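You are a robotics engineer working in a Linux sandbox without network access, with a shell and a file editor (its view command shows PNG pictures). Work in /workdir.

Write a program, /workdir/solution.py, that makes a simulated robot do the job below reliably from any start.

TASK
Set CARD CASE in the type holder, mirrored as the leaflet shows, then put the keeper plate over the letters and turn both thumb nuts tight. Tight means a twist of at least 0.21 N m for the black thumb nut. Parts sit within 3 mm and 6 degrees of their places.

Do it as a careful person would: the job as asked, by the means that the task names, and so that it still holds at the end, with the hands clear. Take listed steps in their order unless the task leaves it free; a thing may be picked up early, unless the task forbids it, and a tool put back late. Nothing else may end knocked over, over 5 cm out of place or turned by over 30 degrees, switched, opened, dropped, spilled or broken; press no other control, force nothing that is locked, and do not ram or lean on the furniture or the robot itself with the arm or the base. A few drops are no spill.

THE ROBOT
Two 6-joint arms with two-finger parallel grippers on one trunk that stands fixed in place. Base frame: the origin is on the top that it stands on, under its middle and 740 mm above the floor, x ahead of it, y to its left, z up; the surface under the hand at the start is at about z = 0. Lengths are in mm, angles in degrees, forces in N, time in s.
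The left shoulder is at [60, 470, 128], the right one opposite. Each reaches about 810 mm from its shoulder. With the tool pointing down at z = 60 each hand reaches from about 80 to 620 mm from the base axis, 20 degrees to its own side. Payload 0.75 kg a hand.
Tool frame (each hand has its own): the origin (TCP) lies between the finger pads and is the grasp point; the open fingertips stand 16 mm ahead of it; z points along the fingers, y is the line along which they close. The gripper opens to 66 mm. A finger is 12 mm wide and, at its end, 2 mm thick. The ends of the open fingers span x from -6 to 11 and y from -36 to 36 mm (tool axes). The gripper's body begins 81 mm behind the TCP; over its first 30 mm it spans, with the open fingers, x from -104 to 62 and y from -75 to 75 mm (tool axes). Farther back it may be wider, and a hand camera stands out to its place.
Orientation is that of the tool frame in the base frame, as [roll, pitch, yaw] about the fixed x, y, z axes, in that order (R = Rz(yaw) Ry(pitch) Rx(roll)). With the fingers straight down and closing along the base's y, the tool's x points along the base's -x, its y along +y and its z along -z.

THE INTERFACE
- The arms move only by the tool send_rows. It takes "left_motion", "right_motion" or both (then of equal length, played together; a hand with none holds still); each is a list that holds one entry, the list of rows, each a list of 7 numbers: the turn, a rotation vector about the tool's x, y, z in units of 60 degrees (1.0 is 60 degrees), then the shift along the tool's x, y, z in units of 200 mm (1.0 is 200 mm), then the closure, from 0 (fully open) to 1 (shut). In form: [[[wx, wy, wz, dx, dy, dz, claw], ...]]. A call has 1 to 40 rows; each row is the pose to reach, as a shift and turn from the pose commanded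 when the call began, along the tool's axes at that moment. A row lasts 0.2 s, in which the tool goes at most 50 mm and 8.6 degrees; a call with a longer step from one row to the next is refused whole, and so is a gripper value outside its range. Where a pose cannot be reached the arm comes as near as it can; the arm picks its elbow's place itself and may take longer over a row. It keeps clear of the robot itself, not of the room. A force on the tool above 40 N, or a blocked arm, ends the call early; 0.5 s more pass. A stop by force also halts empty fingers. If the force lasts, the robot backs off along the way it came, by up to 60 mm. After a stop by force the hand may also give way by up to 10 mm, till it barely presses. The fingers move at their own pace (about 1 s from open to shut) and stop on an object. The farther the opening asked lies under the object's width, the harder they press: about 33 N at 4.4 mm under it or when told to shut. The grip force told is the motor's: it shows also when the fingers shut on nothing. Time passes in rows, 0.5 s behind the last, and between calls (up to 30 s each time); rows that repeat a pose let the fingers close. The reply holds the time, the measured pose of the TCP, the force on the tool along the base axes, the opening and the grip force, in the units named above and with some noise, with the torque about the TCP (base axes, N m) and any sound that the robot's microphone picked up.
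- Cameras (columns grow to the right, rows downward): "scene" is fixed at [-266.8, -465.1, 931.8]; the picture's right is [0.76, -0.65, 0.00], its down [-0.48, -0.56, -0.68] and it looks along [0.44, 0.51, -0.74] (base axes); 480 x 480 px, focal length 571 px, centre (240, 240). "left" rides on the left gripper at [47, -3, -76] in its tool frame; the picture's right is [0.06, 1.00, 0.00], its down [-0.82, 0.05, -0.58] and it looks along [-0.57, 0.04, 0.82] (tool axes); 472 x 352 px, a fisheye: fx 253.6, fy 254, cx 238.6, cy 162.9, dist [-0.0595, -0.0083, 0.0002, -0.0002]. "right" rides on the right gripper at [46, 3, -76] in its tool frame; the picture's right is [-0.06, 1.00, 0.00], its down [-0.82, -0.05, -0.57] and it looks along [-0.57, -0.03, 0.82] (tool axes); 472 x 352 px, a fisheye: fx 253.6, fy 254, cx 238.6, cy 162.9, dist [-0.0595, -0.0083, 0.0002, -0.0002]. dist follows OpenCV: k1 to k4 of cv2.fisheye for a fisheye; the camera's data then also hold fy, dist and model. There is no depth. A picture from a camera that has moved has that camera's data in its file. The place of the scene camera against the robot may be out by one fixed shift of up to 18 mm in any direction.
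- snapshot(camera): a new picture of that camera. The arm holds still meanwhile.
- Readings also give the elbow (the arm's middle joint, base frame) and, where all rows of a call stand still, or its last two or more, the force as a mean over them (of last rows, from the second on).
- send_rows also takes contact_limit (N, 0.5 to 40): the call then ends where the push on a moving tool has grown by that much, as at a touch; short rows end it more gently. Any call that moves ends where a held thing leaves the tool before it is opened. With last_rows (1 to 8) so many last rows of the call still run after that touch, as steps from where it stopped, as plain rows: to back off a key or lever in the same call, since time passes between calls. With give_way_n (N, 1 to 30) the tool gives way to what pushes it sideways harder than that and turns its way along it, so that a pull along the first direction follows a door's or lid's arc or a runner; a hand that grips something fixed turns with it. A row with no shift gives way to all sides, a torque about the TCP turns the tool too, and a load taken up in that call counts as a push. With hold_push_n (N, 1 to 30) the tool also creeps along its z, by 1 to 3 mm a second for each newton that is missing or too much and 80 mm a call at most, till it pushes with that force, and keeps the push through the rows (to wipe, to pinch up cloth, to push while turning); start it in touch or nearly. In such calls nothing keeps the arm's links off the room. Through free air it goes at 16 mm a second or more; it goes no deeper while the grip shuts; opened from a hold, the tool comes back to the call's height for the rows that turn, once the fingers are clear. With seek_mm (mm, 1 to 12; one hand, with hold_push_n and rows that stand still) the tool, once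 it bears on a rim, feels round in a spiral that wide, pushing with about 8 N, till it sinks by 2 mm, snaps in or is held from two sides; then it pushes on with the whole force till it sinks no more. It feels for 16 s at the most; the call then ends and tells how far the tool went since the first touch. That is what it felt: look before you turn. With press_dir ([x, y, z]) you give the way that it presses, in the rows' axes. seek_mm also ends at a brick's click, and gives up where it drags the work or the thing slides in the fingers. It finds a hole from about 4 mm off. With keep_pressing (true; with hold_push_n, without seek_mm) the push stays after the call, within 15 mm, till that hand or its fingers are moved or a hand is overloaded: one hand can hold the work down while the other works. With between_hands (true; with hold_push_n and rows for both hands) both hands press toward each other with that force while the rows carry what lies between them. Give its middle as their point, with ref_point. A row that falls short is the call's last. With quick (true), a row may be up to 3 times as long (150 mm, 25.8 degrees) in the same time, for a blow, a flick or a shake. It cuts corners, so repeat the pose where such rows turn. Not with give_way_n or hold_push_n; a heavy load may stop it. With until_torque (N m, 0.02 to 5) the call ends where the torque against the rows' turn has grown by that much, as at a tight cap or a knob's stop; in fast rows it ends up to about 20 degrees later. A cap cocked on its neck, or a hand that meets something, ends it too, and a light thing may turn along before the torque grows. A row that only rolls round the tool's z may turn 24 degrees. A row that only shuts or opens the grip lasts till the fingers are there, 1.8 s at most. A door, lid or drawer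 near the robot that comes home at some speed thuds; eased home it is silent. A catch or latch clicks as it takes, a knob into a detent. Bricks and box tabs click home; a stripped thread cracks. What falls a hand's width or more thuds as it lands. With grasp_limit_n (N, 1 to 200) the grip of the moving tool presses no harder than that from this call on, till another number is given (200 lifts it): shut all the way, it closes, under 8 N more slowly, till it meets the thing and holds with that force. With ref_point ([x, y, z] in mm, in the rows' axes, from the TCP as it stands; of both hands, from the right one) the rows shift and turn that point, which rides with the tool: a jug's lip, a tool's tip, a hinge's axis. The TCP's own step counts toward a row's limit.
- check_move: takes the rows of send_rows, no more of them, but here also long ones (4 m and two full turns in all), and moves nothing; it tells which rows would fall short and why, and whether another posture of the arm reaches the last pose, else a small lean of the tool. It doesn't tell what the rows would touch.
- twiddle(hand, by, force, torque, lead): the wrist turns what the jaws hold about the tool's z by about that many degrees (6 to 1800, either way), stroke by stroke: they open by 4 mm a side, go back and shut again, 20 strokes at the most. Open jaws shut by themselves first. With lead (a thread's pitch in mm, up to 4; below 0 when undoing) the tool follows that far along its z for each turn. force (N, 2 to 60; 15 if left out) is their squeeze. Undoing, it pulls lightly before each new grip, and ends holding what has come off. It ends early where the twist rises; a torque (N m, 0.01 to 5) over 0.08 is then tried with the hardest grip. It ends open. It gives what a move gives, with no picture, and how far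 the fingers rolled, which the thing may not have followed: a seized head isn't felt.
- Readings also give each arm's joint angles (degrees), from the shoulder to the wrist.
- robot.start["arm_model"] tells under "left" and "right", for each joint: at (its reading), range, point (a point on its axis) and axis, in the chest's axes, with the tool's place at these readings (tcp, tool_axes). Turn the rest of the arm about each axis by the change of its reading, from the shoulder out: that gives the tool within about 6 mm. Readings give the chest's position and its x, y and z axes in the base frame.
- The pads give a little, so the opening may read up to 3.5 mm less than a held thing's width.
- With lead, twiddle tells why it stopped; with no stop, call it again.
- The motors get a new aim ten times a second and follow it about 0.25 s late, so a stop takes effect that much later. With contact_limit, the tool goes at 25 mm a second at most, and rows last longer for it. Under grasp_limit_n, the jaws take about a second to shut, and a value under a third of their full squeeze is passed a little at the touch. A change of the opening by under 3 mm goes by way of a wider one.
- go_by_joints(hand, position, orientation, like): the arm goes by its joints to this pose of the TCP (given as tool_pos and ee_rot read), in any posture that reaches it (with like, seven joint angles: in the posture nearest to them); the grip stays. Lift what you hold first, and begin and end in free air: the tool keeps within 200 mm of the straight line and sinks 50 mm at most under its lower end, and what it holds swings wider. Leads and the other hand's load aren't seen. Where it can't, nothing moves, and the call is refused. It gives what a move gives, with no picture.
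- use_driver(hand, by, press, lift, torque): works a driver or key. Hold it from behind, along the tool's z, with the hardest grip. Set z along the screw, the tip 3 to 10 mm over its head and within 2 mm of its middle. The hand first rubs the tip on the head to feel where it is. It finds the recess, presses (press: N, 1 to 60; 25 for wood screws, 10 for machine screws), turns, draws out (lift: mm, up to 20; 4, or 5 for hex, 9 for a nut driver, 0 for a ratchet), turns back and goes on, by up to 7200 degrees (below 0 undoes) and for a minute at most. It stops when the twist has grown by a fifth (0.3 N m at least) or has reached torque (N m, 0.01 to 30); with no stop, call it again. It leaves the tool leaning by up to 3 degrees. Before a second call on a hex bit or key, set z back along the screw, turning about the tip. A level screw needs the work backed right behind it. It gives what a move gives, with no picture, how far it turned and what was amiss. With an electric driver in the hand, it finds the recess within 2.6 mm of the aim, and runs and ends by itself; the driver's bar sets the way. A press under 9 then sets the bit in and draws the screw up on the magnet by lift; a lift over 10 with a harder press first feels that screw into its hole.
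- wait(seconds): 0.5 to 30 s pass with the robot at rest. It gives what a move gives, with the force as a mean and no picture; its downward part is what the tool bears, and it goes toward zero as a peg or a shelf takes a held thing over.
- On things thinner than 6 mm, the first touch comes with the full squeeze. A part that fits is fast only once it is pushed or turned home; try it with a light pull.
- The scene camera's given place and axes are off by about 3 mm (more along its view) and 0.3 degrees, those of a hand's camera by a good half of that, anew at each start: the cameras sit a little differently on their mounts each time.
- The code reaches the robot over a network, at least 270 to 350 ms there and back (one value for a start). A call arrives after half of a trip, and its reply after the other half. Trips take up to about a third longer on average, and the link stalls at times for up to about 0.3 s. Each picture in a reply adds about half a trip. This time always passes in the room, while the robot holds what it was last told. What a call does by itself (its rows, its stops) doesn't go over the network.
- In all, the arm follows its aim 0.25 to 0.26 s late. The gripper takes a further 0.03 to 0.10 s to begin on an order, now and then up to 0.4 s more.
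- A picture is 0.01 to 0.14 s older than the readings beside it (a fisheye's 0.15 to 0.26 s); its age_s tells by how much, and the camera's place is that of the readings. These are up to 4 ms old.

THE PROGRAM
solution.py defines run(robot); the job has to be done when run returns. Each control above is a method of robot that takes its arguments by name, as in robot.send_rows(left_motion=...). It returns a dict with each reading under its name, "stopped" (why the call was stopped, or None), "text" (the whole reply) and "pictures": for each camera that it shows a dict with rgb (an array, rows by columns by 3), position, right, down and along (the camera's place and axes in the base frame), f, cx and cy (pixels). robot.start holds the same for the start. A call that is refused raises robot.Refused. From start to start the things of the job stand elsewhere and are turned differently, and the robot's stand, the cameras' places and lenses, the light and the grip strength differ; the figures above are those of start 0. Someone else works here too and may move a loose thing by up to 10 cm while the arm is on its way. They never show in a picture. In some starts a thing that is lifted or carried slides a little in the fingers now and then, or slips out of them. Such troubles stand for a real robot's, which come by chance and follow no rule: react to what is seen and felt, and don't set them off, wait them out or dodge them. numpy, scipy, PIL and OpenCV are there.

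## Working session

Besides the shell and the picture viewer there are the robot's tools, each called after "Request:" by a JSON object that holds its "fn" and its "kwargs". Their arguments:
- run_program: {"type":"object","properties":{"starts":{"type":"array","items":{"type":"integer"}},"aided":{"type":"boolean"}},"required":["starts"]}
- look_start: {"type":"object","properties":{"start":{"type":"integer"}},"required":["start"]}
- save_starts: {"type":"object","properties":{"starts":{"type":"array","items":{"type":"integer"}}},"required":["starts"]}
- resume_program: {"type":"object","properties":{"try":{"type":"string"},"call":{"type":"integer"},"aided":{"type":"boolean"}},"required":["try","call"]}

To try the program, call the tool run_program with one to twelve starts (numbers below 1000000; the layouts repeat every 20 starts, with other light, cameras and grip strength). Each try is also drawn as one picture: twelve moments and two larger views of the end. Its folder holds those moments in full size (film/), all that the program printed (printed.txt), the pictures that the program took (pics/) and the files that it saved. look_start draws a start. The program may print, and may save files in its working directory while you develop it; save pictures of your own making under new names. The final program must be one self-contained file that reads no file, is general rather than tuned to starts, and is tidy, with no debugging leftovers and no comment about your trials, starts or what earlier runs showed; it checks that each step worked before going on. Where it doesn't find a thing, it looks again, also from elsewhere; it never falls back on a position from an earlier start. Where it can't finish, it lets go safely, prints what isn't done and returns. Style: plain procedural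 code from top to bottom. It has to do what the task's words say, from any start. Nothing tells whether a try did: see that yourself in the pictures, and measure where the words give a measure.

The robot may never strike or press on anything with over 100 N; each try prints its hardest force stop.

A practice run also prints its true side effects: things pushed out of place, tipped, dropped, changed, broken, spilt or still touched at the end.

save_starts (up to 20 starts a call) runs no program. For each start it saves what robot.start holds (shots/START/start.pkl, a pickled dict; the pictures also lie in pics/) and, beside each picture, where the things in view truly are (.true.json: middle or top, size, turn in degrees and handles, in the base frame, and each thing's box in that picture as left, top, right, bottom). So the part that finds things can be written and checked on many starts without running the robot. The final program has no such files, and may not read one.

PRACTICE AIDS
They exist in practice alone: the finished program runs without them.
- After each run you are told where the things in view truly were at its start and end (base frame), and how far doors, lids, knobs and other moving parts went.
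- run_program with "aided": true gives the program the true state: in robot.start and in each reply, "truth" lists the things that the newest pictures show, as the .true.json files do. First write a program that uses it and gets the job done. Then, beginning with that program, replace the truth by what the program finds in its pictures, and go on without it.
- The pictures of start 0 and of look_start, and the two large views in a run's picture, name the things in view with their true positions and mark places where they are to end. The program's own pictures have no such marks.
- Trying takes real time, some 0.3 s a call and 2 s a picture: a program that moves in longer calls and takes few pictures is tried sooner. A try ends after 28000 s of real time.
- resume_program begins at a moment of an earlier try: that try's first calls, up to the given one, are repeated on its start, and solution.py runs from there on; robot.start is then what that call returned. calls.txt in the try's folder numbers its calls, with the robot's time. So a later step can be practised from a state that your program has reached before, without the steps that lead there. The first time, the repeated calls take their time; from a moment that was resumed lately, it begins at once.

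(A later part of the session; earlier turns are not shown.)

```bash
cd /workdir && cat src/a_head.py src/b_*.py src/c_*.py
```

```text
"""Sets CARD CASE in the type holder, lays the keeper plate on and tightens both thumb nuts.

Lengths are in mm and angles in degrees. A pose is a 4 x 4 matrix. The origin of each thing lies
in the middle of its underside. The joint readings are offset against the true arm, so each arm is
first calibrated on the holder; "read" poses are those that the robot tells, all others are true.
"""
from itertools import cycle, islice, product

import cv2
import numpy as np
from numpy.linalg import inv, norm
from scipy import ndimage
from scipy.optimize import least_squares
from scipy.spatial.transform import Rotation

# The arm.
SHOULDER = np.array([60.0, 470.0, 0.0])
ELBOW_SET, UPPER_ARM, FOREARM, HAND = 59.55, 300.0, 300.0, 199.7
JOINT_LOW = np.array([-150, -75, 26, -85, 14, -163])
JOINT_HIGH = np.array([150, 66, 168, 85, 121, 163])
SAG = np.array([0.0, -0.5, -0.3, 0.0, -0.2, 0.0])
FRICTION = np.array([0.25, 0.6, 0.35, 0.22, 0.22, 0.22])
WIDEST = 66.0
FINGERTIP = np.array([3.6, 0.0, 16.3])
FINGER = np.linspace([(-1.3, 0, 16.3), (-1.3, 2, 16.3), (8.6, 0, 16.3), (8.6, 2, 16.3)],
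                     [(-15, 4, -22), (-15, 19.6, -22), (12, 4, -22), (17.5, 19.6, -22)], 7).reshape(-1, 3)
HULL = np.array([(x, y, z) for x, ys, zs in ((-104, (-35, -12, 12, 35), (-85, -110, -135)),
                                             (-80, (-35, -12, 12, 35), (-85,)),
                                             (-45, (-75, 0, 75), (-81, -112)),
                                             (10, (-75, 75), (-81, -112)),
                                             (62, (-22, 0, 22), (-72, -92, -112)),
                                             (-45, (-35, 35), (-160, -200)),
                                             (45, (-35, 35), (-160, -200)))
                 for y in ys for z in zs], float)
LOOKOUTS = [[(70, 170), (85, 330), (62, 360), (42, 280), (15, 170)],
            [(66, 215), (80, 345), (52, 350), (30, 290), (0, 230)],
            [(50, 170), (88, 290), (70, 360), (45, 345), (18, 280)]]

# The holder: x across its slots and away from the robot, y along them.
HOLDER_HALF, HOLDER_TOP, TAB_HALF, TAB_TOP = (34.1, 78.0), 18.0, (12.0, 100.0), 8.0
SLOT_X, SLOT_HALF_LENGTH, SLOT_HALF_WIDTH, SLOT_FLOOR = (14.85, -15.15), (32.9, 30.6), 10.1, 6.0
STUD_Y, STUD_TOP = 60.0, 38.0
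WORDS = ("CARD", "CASE")

# The letter blocks: x along the row, y toward the head of the (mirrored) letter.
FOOT_HALF, FOOT_TOP, BODY_HALF, BODY_TOP, FACE_TOP = 9.5, 12.0, 7.5, 25.0, 26.5
WIDTH = {"C": 15.6, "A": 17.3, "R": 14.9, "D": 16.4, "S": 13.6, "E": 13.2, "N": 17.1, "P": 13.7}
GLYPH = {
    "C": [[(-6.7, 5.2), (-3.6, 6.4), (-1.0, 6.5), (4.2, 4.7), (6.6, 0), (4.2, -4.7), (-1.0, -6.5),
           (-3.6, -6.4), (-6.7, -5.2), (-6.7, -2.4), (-2.2, -4.2), (1.6, -3.0), (3.3, 0), (1.6, 3.0),
           (-2.2, 4.2), (-6.7, 2.4)]],
    "A": [[(-1.1, 6.5), (1.1, 6.5), (7.5, -6.5), (4.2, -6.5), (2.5, -2.9), (-2.5, -2.9), (-4.2, -6.5),
           (-7.5, -6.5)], [(0, 2.4), (1.4, -0.6), (-1.4, -0.6)]],
    "R": [[(6.3, 6.5), (6.3, -6.5), (3.1, -6.5), (3.1, -1.1), (1.1, -1.9), (-2.3, -6.5), (-6.3, -6.5),
           (-1.3, -0.4), (-2.6, 0.8), (-3.2, 2.5), (-1.8, 5.5), (1.6, 6.5)],
          [(3.1, 4.0), (3.1, 1.1), (0.7, 1.4), (0.1, 2.6), (0.8, 3.7)]],
    "D": [[(7.1, 6.5), (7.1, -6.5), (0.5, -6.5), (-4.7, -4.5), (-7.1, 0), (-4.7, 4.5), (0.5, 6.5)],
          [(3.9, 4.0), (3.9, -4.0), (0.9, -4.0), (-2.4, -2.7), (-3.7, 0), (-2.4, 2.7), (0.9, 4.0)]],
    "S": [[(-5.1, 5.4), (-1.9, 6.5), (0.9, 6.5), (4.2, 5.4), (5.6, 2.9), (4.5, 1.4), (-1.9, -2.9),
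           (-1.2, -3.9), (0.9, -4.1), (5.4, -2.1), (5.4, -5.4), (2.4, -6.5), (-0.8, -6.5), (-4.2, -5.4),
           (-5.6, -3.0), (-4.5, -1.3), (2.0, 3.2), (1.2, 4.0), (-1.1, 4.1), (-5.1, 2.2)]],
    "E": [[(5.2, 6.5), (5.2, -6.5), (-5.2, -6.5), (-5.2, -4.0), (2.0, -4.0), (2.0, -1.2), (-3.8, -1.2),
           (-3.8, 1.3), (2.0, 1.3), (2.0, 4.0), (-5.2, 4.0), (-5.2, 6.5)]],
    "N": [[(-7.4, 6.5), (-4.1, 6.5), (-4.1, -2.3), (4.4, 6.5), (7.4, 6.5), (7.4, -6.5), (4.1, -6.5),
           (4.1, 2.3), (-4.4, -6.5), (-7.4, -6.5)]],
    "P": [[(5.5, 6.5), (5.5, -6.5), (2.2, -6.5), (2.2, -1.0), (0, -1.0), (-4.0, 0.3), (-5.6, 2.8),
           (-4.0, 5.3), (0, 6.5)], [(2.2, 4.1), (2.2, 1.5), (-1.0, 1.7), (-2.1, 2.8), (-1.0, 3.9)]],
}

# The keeper plate (axes as the holder's) and the thumb nuts.
PLATE_HALF, PLATE_THICK, REST_HALF, REST_TOP = (28.0, 76.0), 8.0, (20.0, 47.0), 14.0
WINDOW_HALF, WINDOW_X, BAR_HALF = (8.4, 34.0), 15.0, 6.6
NUT_RADIUS, COLLAR_RADIUS, NUT_WAIST, NUT_TOP, PITCH = 13.8, 8.0, 6.0, 15.0, 1.25
THREAD_LENGTH = 7.5
TIGHT, WRIST_FRICTION = 0.21, 0.12  # N m

# The leaflet: x from its front foot toward its back.
LEAFLET_HALF_WIDTH, LEAFLET_DEPTH, LEAFLET_TOP, LEAFLET_LEAN = 210.0, 195.0, 265.0, 0.5


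class Setback(Exception):
    """A step did not work out."""


# ---------------------------------------------------------------------------------------------
# Geometry

def shift(x=0.0, y=0.0, z=0.0):
    pose = np.eye(4)
    pose[:3, 3] = x, y, z
    return pose


def turn(axis, angle):
    i, j = {"x": (1, 2), "y": (2, 0), "z": (0, 1)}[axis]
    pose = np.eye(4)
    pose[i, i] = pose[j, j] = np.cos(np.radians(angle))
    pose[j, i] = np.sin(np.radians(angle))
    pose[i, j] = -pose[j, i]
    return pose


def from_six(six):
    pose = shift(*six[:3])
    pose[:3, :3] = cv2.Rodrigues(np.radians(six[3:6]))[0]
    return pose


def to_six(pose):
    return np.r_[pose[:3, 3], Rotation.from_matrix(pose[:3, :3]).as_rotvec(degrees=True)]


def apply(pose, points):
    return np.asarray(points, float) @ pose[:3, :3].T + pose[:3, 3]


def heading(vector):
    return np.degrees(np.arctan2(vector[1], vector[0]))


def apart(a, b):
    """Level distance between two poses."""
    return norm(a[:2, 3] - b[:2, 3])


def angle_between(a, b):
    return np.degrees(np.arccos(np.clip((np.sum(a[:3, :3] * b[:3, :3]) - 1) / 2, -1, 1)))


def lean(pose):
    """How far a thing is from upright."""
    return np.degrees(np.arccos(np.clip(pose[2, 2], -1, 1)))


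def above(pose, height):
    return shift(z=height) @ pose


def level(pose, z):
    return shift(pose[0, 3], pose[1, 3], z) @ turn("z", heading(pose[:, 0]))


def downward(yaw, tilt=0.0):
    """Fingers down, the camera on the side of yaw. A tilt over 0 raises the camera."""
    return turn("z", yaw) @ turn("x", 180) @ turn("y", tilt)


def box(half_x, half_y, x=0.0, y=0.0):
    return [(x + i * half_x, y + j * half_y) for i, j in ((-1, 1), (1, 1), (1, -1), (-1, -1))]


def ring(radius, y=0.0):
    return [(radius * np.sin(a), y + radius * np.cos(a)) for a in np.arange(32) * np.pi / 16]


def make_thing(sort, pose, kind=None, width=15.4):
    """A thing with its convex parts. "sure" tells that it is known to lie at its pose."""
    half = WIDTH.get(kind, width) / 2
    prisms = {
        "letter": [(box(half, FOOT_HALF), 0, FOOT_TOP), (box(half, BODY_HALF), FOOT_TOP, BODY_TOP),
                   (box(half - 2.5, BODY_HALF - 2), BODY_TOP, FACE_TOP)],
        "nut": [(ring(COLLAR_RADIUS), 0, NUT_WAIST), (ring(NUT_RADIUS), NUT_WAIST, NUT_TOP)],
        "plate": [(box(*PLATE_HALF), 0, PLATE_THICK)],
        "plate with windows": [(part, 0, PLATE_THICK) for part in (
            box(BAR_HALF, 34), box(2.3, 34, 25.7), box(2.3, 34, -25.7), box(28, 21, 0, 55), box(28, 21, 0, -55))],
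        "rest": [(box(*REST_HALF), 0, REST_TOP)],
        "holder": [(box(*HOLDER_HALF), 0, HOLDER_TOP), (box(*TAB_HALF), 0, TAB_TOP),
                   (ring(4, STUD_Y), 0, STUD_TOP), (ring(4, -STUD_Y), 0, STUD_TOP)]}[sort]
    parts = [np.array([(x, y, z) for x, y in polygon for z in heights]) for polygon, *heights in prisms]
    return {"sort": sort, "kind": kind, "pose": pose, "width": 2 * half, "parts": parts,
            "middle": prisms[-1][2] / 2, "sure": False}


def gap(things, points):
    """How far each of the points is from the nearest of the things."""
    gaps = [np.full(np.shape(points)[:-1], np.inf)]
    for thing in things:
        local = apply(inv(thing["pose"]), points)
        gaps += [norm(local - np.clip(local, part.min(axis=0), part.max(axis=0)), axis=-1)
                 for part in thing["parts"]]
    return np.min(gaps, axis=0)


def standing(world, but=None):
    """All that stands on the table and in the holder."""
    skipped = [but] + [arm["load"]["thing"] for arm in world["arms"] if arm["load"]]
    things = world["fixed"] + world["loose"] + [seat for seat in world["seats"] if seat["sure"]]
    return [thing for thing in things if not any(thing is other for other in skipped)]


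def links(arm, q):
    """Poses of the elbow and of the tool."""
    elbow = shift(*arm["shoulder"]) @ turn("z", q[0]) @ turn("y", q[1]) @ shift(ELBOW_SET, 0, UPPER_ARM)
    wrist = elbow @ turn("y", q[2]) @ shift(z=FOREARM)
    return elbow, wrist @ turn("z", q[3]) @ turn("y", q[4]) @ turn("z", q[5]) @ shift(z=HAND)


def forward(arm, q):
    return links(arm, q)[1]


def joints(arm, pose):
    wrist = pose[:3, 3] - HAND * pose[:3, 2] - arm["shoulder"]
    upper, skew = np.hypot(UPPER_ARM, ELBOW_SET), heading((UPPER_ARM, ELBOW_SET))
    bend = np.arccos(np.clip((wrist @ wrist - upper ** 2 - FOREARM ** 2) / (2 * upper * FOREARM), -1, 1))
    lift = heading((wrist[2], norm(wrist[:2])))
    lift -= heading((upper + FOREARM * np.cos(bend), FOREARM * np.sin(bend)))
    rest = (turn("z", heading(wrist)) @ turn("y", lift + np.degrees(bend))).T @ pose
    return np.array([heading(wrist), lift - skew, np.degrees(bend) + skew, heading(rest[:, 2]),
                     heading((rest[2, 2], norm(rest[:2, 2]))), heading((-rest[2, 0], rest[2, 1]))])


def inward(arm, pose):
    """The direction from a place to the arm's shoulder."""
    return heading(arm["shoulder"] - pose[:3, 3])


def by_nearness(world, pose):
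    return sorted(world["arms"], key=lambda arm: norm(arm["shoulder"] - pose[:3, 3]))


def read_pose(reply, name):
    pose = shift(*reply[name + "_tool_pos"])
    pose[:3, :3] = Rotation.from_euler("xyz", reply[name + "_ee_rot"], degrees=True).as_matrix()
    return pose


def tool(arm):
    return forward(arm, arm["read"] + arm["offsets"])


# ---------------------------------------------------------------------------------------------
# Moving

def make_arm(robot, name, side):
    pose = read_pose(robot.start, name)
    mount = inv(pose) @ told_camera(robot.start["pictures"][name])
    arm = {"robot": robot, "name": name, "side": side, "offsets": np.zeros(6), "opening": WIDEST,
           "load": None, "parked": True, "lookouts": cycle(LOOKOUTS),
           "shoulder": SHOULDER * (1, side, 1) + np.round(robot.start["chest position"]),
           "told_mount": mount, "finger_mount": mount, "mount": mount,
           "lead": np.c_[SAG, FRICTION], "lead_doubt": np.tile(np.diag([0.1, 0.02]), (6, 1, 1))}
    note(arm, robot.start)
    arm["aim"] = arm["read"] + SAG
    return arm


def note(arm, reply):
    arm["reply"] = reply
    arm["read"] = joints(arm, read_pose(reply, arm["name"]))
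    arm["width"] = reply[arm["name"] + "_gripper_width"]


def rows_for(arm, aims):
    back, rows, last = inv(forward(arm, arm["aim"])), [], np.zeros(3)
    for aim in aims:
        six = to_six(back @ forward(arm, aim))
        other_way = six[3:] * (1 - 360 / max(norm(six[3:]), 1e-9))
        last = min((six[3:], other_way), key=lambda spin: norm(spin - last))
        rows.append(np.r_[last / 60, six[:3] / 200, 1 - arm["opening"] / WIDEST].tolist())
    return {arm["name"] + "_motion": [rows]}


def send(arm, aims, **options):
    """One call of rows, given as joint aims. Returns whether it ran to its end."""
    reply = arm["robot"].send_rows(**rows_for(arm, aims), **options)
    note(arm, reply)
    cut_short = reply["stopped"] or any("out of reach" in key for key in reply)
    arm["aim"] = arm["read"] if cut_short else aims[-1]
    return not cut_short


def learn_lead(arm, way, distance):
    """Kalman step for each joint's sag and friction, from where it came to rest."""
    for j in range(6):
        doubt = arm["lead_doubt"][j]
        doubt += np.diag([0.02 + 0.002 * distance, 0.01 + 0.0003 * distance]) ** 2
        if way[j]:
            slope = np.array([1.0, way[j]])
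            gain = doubt @ slope / (slope @ doubt @ slope + 0.01)
            arm["lead"][j] += gain * np.clip(arm["aim"][j] - arm["read"][j] - slope @ arm["lead"][j], -1, 1)
            arm["lead"][j, 1] = np.clip(arm["lead"][j, 1], 0.05, 2 * FRICTION[j])
            doubt -= np.outer(gain, slope @ doubt)


def follow(arm, path, opening=None, free=True, **options):
    """Takes the tool through the poses, aiming each joint ahead by its sag and friction.

    free tells that nothing is touched on the way. Returns whether the move ran to its end.
    """
    if opening is not None:
        arm["opening"] = min(opening, WIDEST)
    begin, at, way, aims = tool(arm), arm["read"], np.zeros(6), [arm["aim"]]
    for pose in path:
        goal = joints(arm, pose) - arm["offsets"]
        moves = (abs(goal - at) > 0.1) | ((goal - at) * way > 0)
        way, at = np.where(moves, np.sign(goal - at), way), np.where(moves, goal, at)
        aim = np.clip(at + arm["lead"][:, 0] + way * arm["lead"][:, 1], JOINT_LOW - 3.5, JOINT_HIGH + 3.5)
        last, new = forward(arm, aims[-1]), forward(arm, aim)
        parts = 1 + int(max(norm(new[:3, 3] - last[:3, 3]) / 45, angle_between(last, new) / 8))
        aims += list(np.linspace(aims[-1], aim, parts + 1)[1:])
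    aims, before = aims[1:] + aims[-1:], arm["read"]
    while aims:
        first = forward(arm, arm["aim"])
        fits = [angle_between(first, forward(arm, q)) < 165 for q in aims[:40]] + [False]
        part, aims = aims[:fits.index(False)], aims[fits.index(False):]
        if not send(arm, part, **options):
            return False
    if free:
        learn_lead(arm, way * (abs(arm["read"] - before) > 0.05), norm(tool(arm)[:3, 3] - begin[:3, 3]))
    return True


def line(arm, a, b, pace=30.0):
    """Poses on the straight way from a to b, eased at both ends; pace is in mm a row."""
    qa, qb = joints(arm, a), joints(arm, b)
    swing = max(abs(qb - qa).max(), angle_between(a, b))
    count = 1 + int(1.25 * max(norm(b[:3, 3] - a[:3, 3]) / pace, swing / 7))
    path = []
    for t in np.arange(1, count + 1) / count:
        t = 0.5 * t + 0.5 * t * t * (3 - 2 * t)
        path.append(forward(arm, qa + t * (qb - qa)))
        path[-1][:3, 3] = a[:3, 3] + t * (b[:3, 3] - a[:3, 3])
    return path


def lines(arm, poses, pace=30.0):
    return [pose for a, b in zip(poses, poses[1:]) for pose in line(arm, a, b, pace)]


def glide(arm, *poses, pace=10.0, **options):
    if not follow(arm, lines(arm, [tool(arm), *poses], pace), **options):
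        raise Setback(f"the {arm['name']} arm was stopped on its way")


def settle(arm, pose, within=1.0):
    """Corrects the aim till the tool rests at the pose."""
    for _ in range(4):
        if norm(tool(arm)[:3, 3] - pose[:3, 3]) < within and angle_between(tool(arm), pose) < 0.6:
            break
        glide(arm, pose)


def set_fingers(arm, opening, **options):
    rows = 3 + int(abs(opening - arm["width"]) / 10)
    follow(arm, [tool(arm)] * rows, opening, free=False, **options)


def reachable(arm, pose):
    q = joints(arm, pose) - arm["offsets"]
    return bool(np.all(q > JOINT_LOW) and np.all(q < JOINT_HIGH))


def off_table(pose):
    return apply(pose, HULL)[:, 2].min() > 15


def room(world, arm, pose):
    """How far hand and forearm stay from the leaflet, the wall behind it, the mast and the arm's foot.

    Far below 0 where the pose is out of reach or the hand's body comes near what is on the table.
    """
    hull = apply(pose, HULL)
    if not reachable(arm, pose) or not off_table(pose):
        return -100.0
    if hull[:, 2].min() < 65 and gap(standing(world), hull).min() < 14:
        return -100.0
    hand = np.vstack([hull, apply(pose, [(0, 38, 16), (0, -38, 16)])])
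    forearm = np.linspace(links(arm, joints(arm, pose))[0][:3, 3], apply(pose, (0, 0, -HAND)), 6)
    points = np.vstack([hand, forearm])
    radius = np.r_[np.zeros(len(hand)), np.full(6, 45.0)]
    x, y, z = apply(inv(world["leaflet"]), points).T
    leaflet = np.max([(LEAFLET_LEAN * z - x) * 0.9, x - LEAFLET_DEPTH, abs(y) - LEAFLET_HALF_WIDTH,
                      z - LEAFLET_TOP], axis=0)
    wall = world["leaflet"][0, 3] + LEAFLET_DEPTH - points[:, 0]
    mast = norm(points[:, :2], axis=1) - 22
    foot = np.maximum(norm(hand[:, :2] - arm["shoulder"][:2], axis=1) - 55, hand[:, 2] - 170)
    return min(np.min([leaflet, wall, mast] - radius), foot.min())


def route(world, arm, goal):
    """A clear way through the air: straight if that can be, else by way of points in between."""
    start = tool(arm)
    need = min(30.0, room(world, arm, start) - 3, room(world, arm, goal) - 3)
    ways, dice = [[start, goal]], np.random.default_rng(0)
    for k in range(160):
        between = []
        for t in ((0.5,), (0.0, 1.0))[k % 2]:
            spot = start[:3, 3] + t * (goal[:3, 3] - start[:3, 3])
            spot = shift(*spot + np.r_[dice.normal(0, 30 + k / 2, 2), dice.uniform(0, 40 + k)])
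            wrist = (1 - t) * joints(arm, start)[5] + t * joints(arm, goal)[5]
            between.append(spot @ downward(inward(arm, spot) - wrist * dice.uniform(0.5, 1)))
        ways.append([start, *between, goal])
    ways.sort(key=lambda way: sum(norm(a[:3, 3] - b[:3, 3]) + 30 for a, b in zip(way, way[1:])))
    for way in ways:
        if all(room(world, arm, pose) >= need for pose in way[1:-1]):
            path = lines(arm, way)
            if all(room(world, arm, pose) >= need for pose in path):
                return path
    return None


def allowed(arm, path):
    """Whether the robot, which keeps clear of itself, would go this way."""
    aims = [joints(arm, pose) - arm["offsets"] + arm["lead"][:, 0] for pose in path]
    try:
        return not any("fall short" in key for key in arm["robot"].check_move(**rows_for(arm, aims)))
    except arm["robot"].Refused:
        return False


def around(pose, by):
    """Poses a little beside and below this one."""
    return [shift(x, y, -by) @ pose for x, y in box(by, by)]


def travel(world, arm, goal, then=(), opening=None):
    """Goes to the goal if it, and the poses to be taken next, are clear. Returns whether it did."""
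    if min(room(world, arm, pose) for pose in (goal, *then)) < 10:
        return False
    for other in world["arms"]:
        if other is not arm and not other["parked"]:
            park(world, other)
    path = route(world, arm, goal)
    if opening is not None:
        arm["opening"] = opening
    margins = [near for pose in then for near in around(pose, 5)]
    if path is None or not allowed(arm, path[::-1 - len(path) // 25][::-1] + margins):
        return False
    arm["parked"] = False
    if not follow(arm, path):
        raise Setback(f"the {arm['name']} arm was stopped on its way")
    return True


def aloft(arm, bearing=-15.0, radius=200.0):
    """A pose above everything on the table; without a bearing, the one where the arm waits."""
    return (shift(*arm["shoulder"][:2], LEAFLET_TOP + 50) @ turn("z", -arm["side"] * bearing)
            @ shift(radius) @ downward(180, 10))


def park(world, arm):
    path = route(world, arm, aloft(arm))
    if path is None or not follow(arm, path):
        raise Setback(f"the {arm['name']} arm can't get out of the way")
    arm["parked"] = True


# ---------------------------------------------------------------------------------------------
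# Seeing

def told_camera(picture):
    pose = shift(*picture["position"])
    pose[:3, :3] = Rotation.from_matrix(np.c_[picture["right"], picture["down"], picture["along"]]).as_matrix()
    return pose


def camera(view):
    arm = view["arm"]
    return forward(arm, view["read"] + arm["offsets"]) @ arm["mount"]


def project(view, points):
    """Pixels of points that are given in the camera's axes."""
    off_axis = norm(points[..., :2], axis=-1) + 1e-9
    angle = np.minimum(np.arctan2(off_axis, points[..., 2]), 1.6)
    scale = angle * np.polyval([*view["dist"][::-1], 1], angle ** 2) / off_axis
    return points[..., :2] * scale[..., None] * (view["f"], view["fy"]) + (view["cx"], view["cy"])


def sample(layer, pixels):
    return cv2.remap(layer.astype(np.float32), pixels.astype(np.float32), None, cv2.INTER_LINEAR)


def clear_part(view):
    """Mask of what is neither finger nor the rim of the lens."""
    height, width = view["rgb"].shape[:2]
    mask = cv2.circle(np.zeros((height, width), np.uint8), (int(view["cx"]), int(view["cy"])), 222, 1, -1)
    for side in (1, -1):
        corners = np.array([(-36, 9.6, -80), (-19.4, 5, -34), (-1.3, 0, 16.3), (8.6, 0, 16.3),
                            (8.6, 2, 16.3), (17.5, 19.6, -22)])
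        corners = (corners + (0, view["width"] / 2, 0)) * (1, side, 1)
        pixels = project(view, apply(inv(view["arm"]["mount"]), corners))
        edge = width * (side > 0)
        finger = np.vstack([pixels, (edge, pixels[-1, 1] - 15), (edge, height)]).astype(np.int32)
        cv2.fillPoly(mask, [finger], 0)
        cv2.polylines(mask, [finger], True, 0, 5)
    mask[-12:] = 0
    return mask > 0


def classify(view):
    """Adds masks for the materials; colours are judged against the green of the table."""
    soft = cv2.GaussianBlur(view["rgb"].astype(np.float32), (0, 0), 0.7) + 4
    red, blue = np.log(soft[..., 0] / soft[..., 1]), np.log(soft[..., 2] / soft[..., 1])
    clear = clear_part(view)
    green = clear & (red + blue < -0.2) & (red < -0.08) & (red > -0.8) & (abs(blue + 0.25) < 0.35)
    if green.sum() < 200:
        green = clear
    red, blue = red - np.median(red[green]), blue - np.median(blue[green])
    light = soft.max(axis=-1) / np.median(soft[..., 1][green])
    r, g, b = cv2.split(view["rgb"].astype(np.float32) * 100 / np.median(soft[..., 1][green]))
    view.update(clear=clear, light=(r + g + b) / 3, bluish=b - r, vivid=np.maximum(2 * g - r - b, b - r))
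    colour = cv2.GaussianBlur(view["vivid"], (0, 0), 1) / max(1.0, np.median(view["vivid"][green]))
    view["dull"] = np.clip(1.6 - 4 * colour, -1, 1)
    view["table"] = clear & (abs(red) < 0.12) & (abs(blue) < 0.1)
    view["brass"] = clear & (red > 0.18) & (red - blue > 0.42) & (light > 0.18)
    view["blue"] = clear & (blue > 0.45) & (blue - red > 0.55) & (light > 0.25)
    plain = clear & (red + blue > 0.26) & ~view["brass"] & ~view["blue"]
    view["grey"], view["black"] = plain & (light > 0.7), plain & (light < 0.8)
    return view


def look(arm):
    view = dict(arm["robot"].snapshot(camera=arm["name"])["pictures"][arm["name"]])
    view.update(arm=arm, width=arm["width"], read=arm["read"])
    return classify(view)


def plan_view(view, layer, plane, half, step):
    """The layer as it lies on the xy plane of a pose: columns along x, rows along y."""
    ticks = np.arange(-round(half / step), round(half / step) + 1) * step
    x, y = np.meshgrid(ticks, ticks)
    return sample(layer, project(view, apply(inv(camera(view)) @ plane, np.dstack([x, y, 0 * x]))))


def stencil(polygons, half, step):
    """A picture of filled polygons, laid out as in plan_view."""
    size = 2 * np.round(np.array(half) / step).astype(int) + 1
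    fine = np.zeros(size[::-1] * 8, np.uint8)
    cv2.fillPoly(fine, [np.round(np.array(p) * 8 / step + size * 4 - 0.5).astype(np.int32) for p in polygons], 1)
    return cv2.resize(fine.astype(np.float32), tuple(size.tolist()), interpolation=cv2.INTER_AREA)


def match(plan, step, pattern, angles, method=cv2.TM_CCORR):
    """Score and pose (in the plan's axes) of the best fit of a pattern."""
    best, middle = (-np.inf, None), (len(plan) - 1) / 2
    for angle in angles:
        turned = cv2.warpAffine(plan, cv2.getRotationMatrix2D((middle, middle), float(angle), 1), plan.shape)
        _, score, _, corner = cv2.minMaxLoc(cv2.matchTemplate(turned, pattern, method))
        if score > best[0]:
            spot = (np.array(corner) + (np.array(pattern.shape[::-1]) - 1) / 2 - middle) * step
            best = score, turn("z", angle) @ shift(*spot)
    return best


def silhouette(view, seen, parts):
    """Mask of the convex parts, given their pose in the camera's axes."""
    mask = np.zeros(view["rgb"].shape[:2], np.uint8)
    for part in parts:
        corners = np.round(16 * project(view, apply(seen, part))).astype(np.int32)
        cv2.fillConvexPoly(mask, cv2.convexHull(corners), 1, shift=4)
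    return mask


def without(view, things):
    """The view with the given things blanked out."""
    back = inv(camera(view))
    known = sum(silhouette(view, back @ thing["pose"], thing["parts"]) for thing in things
                if thing["sort"] not in ("holder", "plate") and (back @ thing["pose"])[2, 3] > 0)
    rest = cv2.dilate(np.uint8(known + 0 * view["clear"]), np.ones((3, 3), np.uint8)) == 0
    return {**view, **{name: view[name] & rest for name in ("clear", "table", "brass", "grey", "black")}}


def outline(polygons, z, spacing):
    """Edge points (place, outward direction) of a level shape; later polygons are its holes."""
    edges = []
    for k, polygon in enumerate(polygons):
        corners = np.array(polygon, float)
        sense = np.sign(cv2.contourArea(corners.astype(np.float32), oriented=True)) * (1 if k else -1)
        for a, b in zip(corners, np.roll(corners, -1, axis=0)):
            along = (b - a) / norm(b - a)
            outward = sense * np.array([-along[1], along[0]])
            count = max(1, round(norm(b - a) / spacing))
            edges += [(*a + (b - a) * (i + 0.5) / count, z, *along, 0, *outward, 0) for i in range(count)]
    return np.array(edges)


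def find_edges(view, seen, edges, layer, inside, reach):
    """For each edge point: the nearby pixel where the layer falls off outward, its normal, and if found."""
    pixels = project(view, apply(seen, edges[:, :3]))
    along = project(view, apply(seen, edges[:, :3] + 0.1 * edges[:, 3:6])) - pixels
    outward = project(view, apply(seen, edges[:, :3] + 0.1 * edges[:, 6:])) - pixels
    normals = along[:, ::-1] * (1, -1) / norm(along, axis=1)[:, None]
    normals *= np.sign(np.sum(normals * outward, axis=1))[:, None]
    steps = np.arange(-round(2 * reach) - 4, round(2 * reach) + 5) / 2
    probes = pixels[:, None] + steps[:, None] * normals[:, None]
    fall = -2 * ndimage.gaussian_filter1d(sample(layer, probes), 1.3, axis=1, order=1)
    peaks = (fall > np.roll(fall, 1, 1)) & (fall >= np.roll(fall, -1, 1)) & (abs(steps) <= reach)
    if inside is not None:
        peaks &= sample(inside, probes - 2 * normals[:, None]) > 0.5
        peaks &= sample(view["clear"], probes + normals[:, None]) > 0.5
    scores = np.where(peaks, fall * np.exp(-0.5 * (steps / reach) ** 2), 0)
    each, best = np.arange(len(edges)), np.clip(scores.argmax(axis=1), 1, len(steps) - 2)
    before, peak, after = fall[each, best - 1], fall[each, best], fall[each, best + 1]
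    found = steps[best] + 0.25 * (after - before) / np.maximum(2 * peak - before - after, 1e-6)
    return pixels + found[:, None] * normals, normals, scores[each, best] > 3


def fit_edges(view, seen, parts, doubt, reaches):
    """Refines a pose in the camera's axes. parts are (edges, layer, inside mask).

    Returns the pose, its covariance and the share of the edge points that lie on an edge.
    """
    six, doubt = np.zeros(6), np.array(doubt, float)
    points = np.vstack([part[0] for part in parts])[:, :3]
    for reach in reaches:
        finds = [find_edges(view, seen @ from_six(six), *part, reach) for part in parts]
        pixels, normals, found = (np.concatenate(column) for column in zip(*finds))
        nudged = [project(view, apply(seen @ from_six(six + nudge), points))
                  for nudge in np.vstack([np.zeros(6), np.diag(doubt) / 1000])]
        misses = np.sum((np.array(nudged) - pixels) * normals, axis=2)[:, found]
        miss, slope, step = misses[0], 1000 * (misses[1:] - misses[0]), np.zeros(6)
        for _ in range(6):
            weight = 1 / (1 + ((miss + step @ slope) / (reach / 5)) ** 2) / (reach / 3) ** 2
            grip = (slope * weight) @ slope.T + np.eye(6)
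            step = -np.linalg.solve(grip, (slope * weight) @ miss + six / doubt)
        six = six + step * doubt
    share = np.sum(abs(miss + step @ slope) < 0.8) / len(points)
    return seen @ from_six(six), inv(grip) * np.outer(doubt, doubt), share
```

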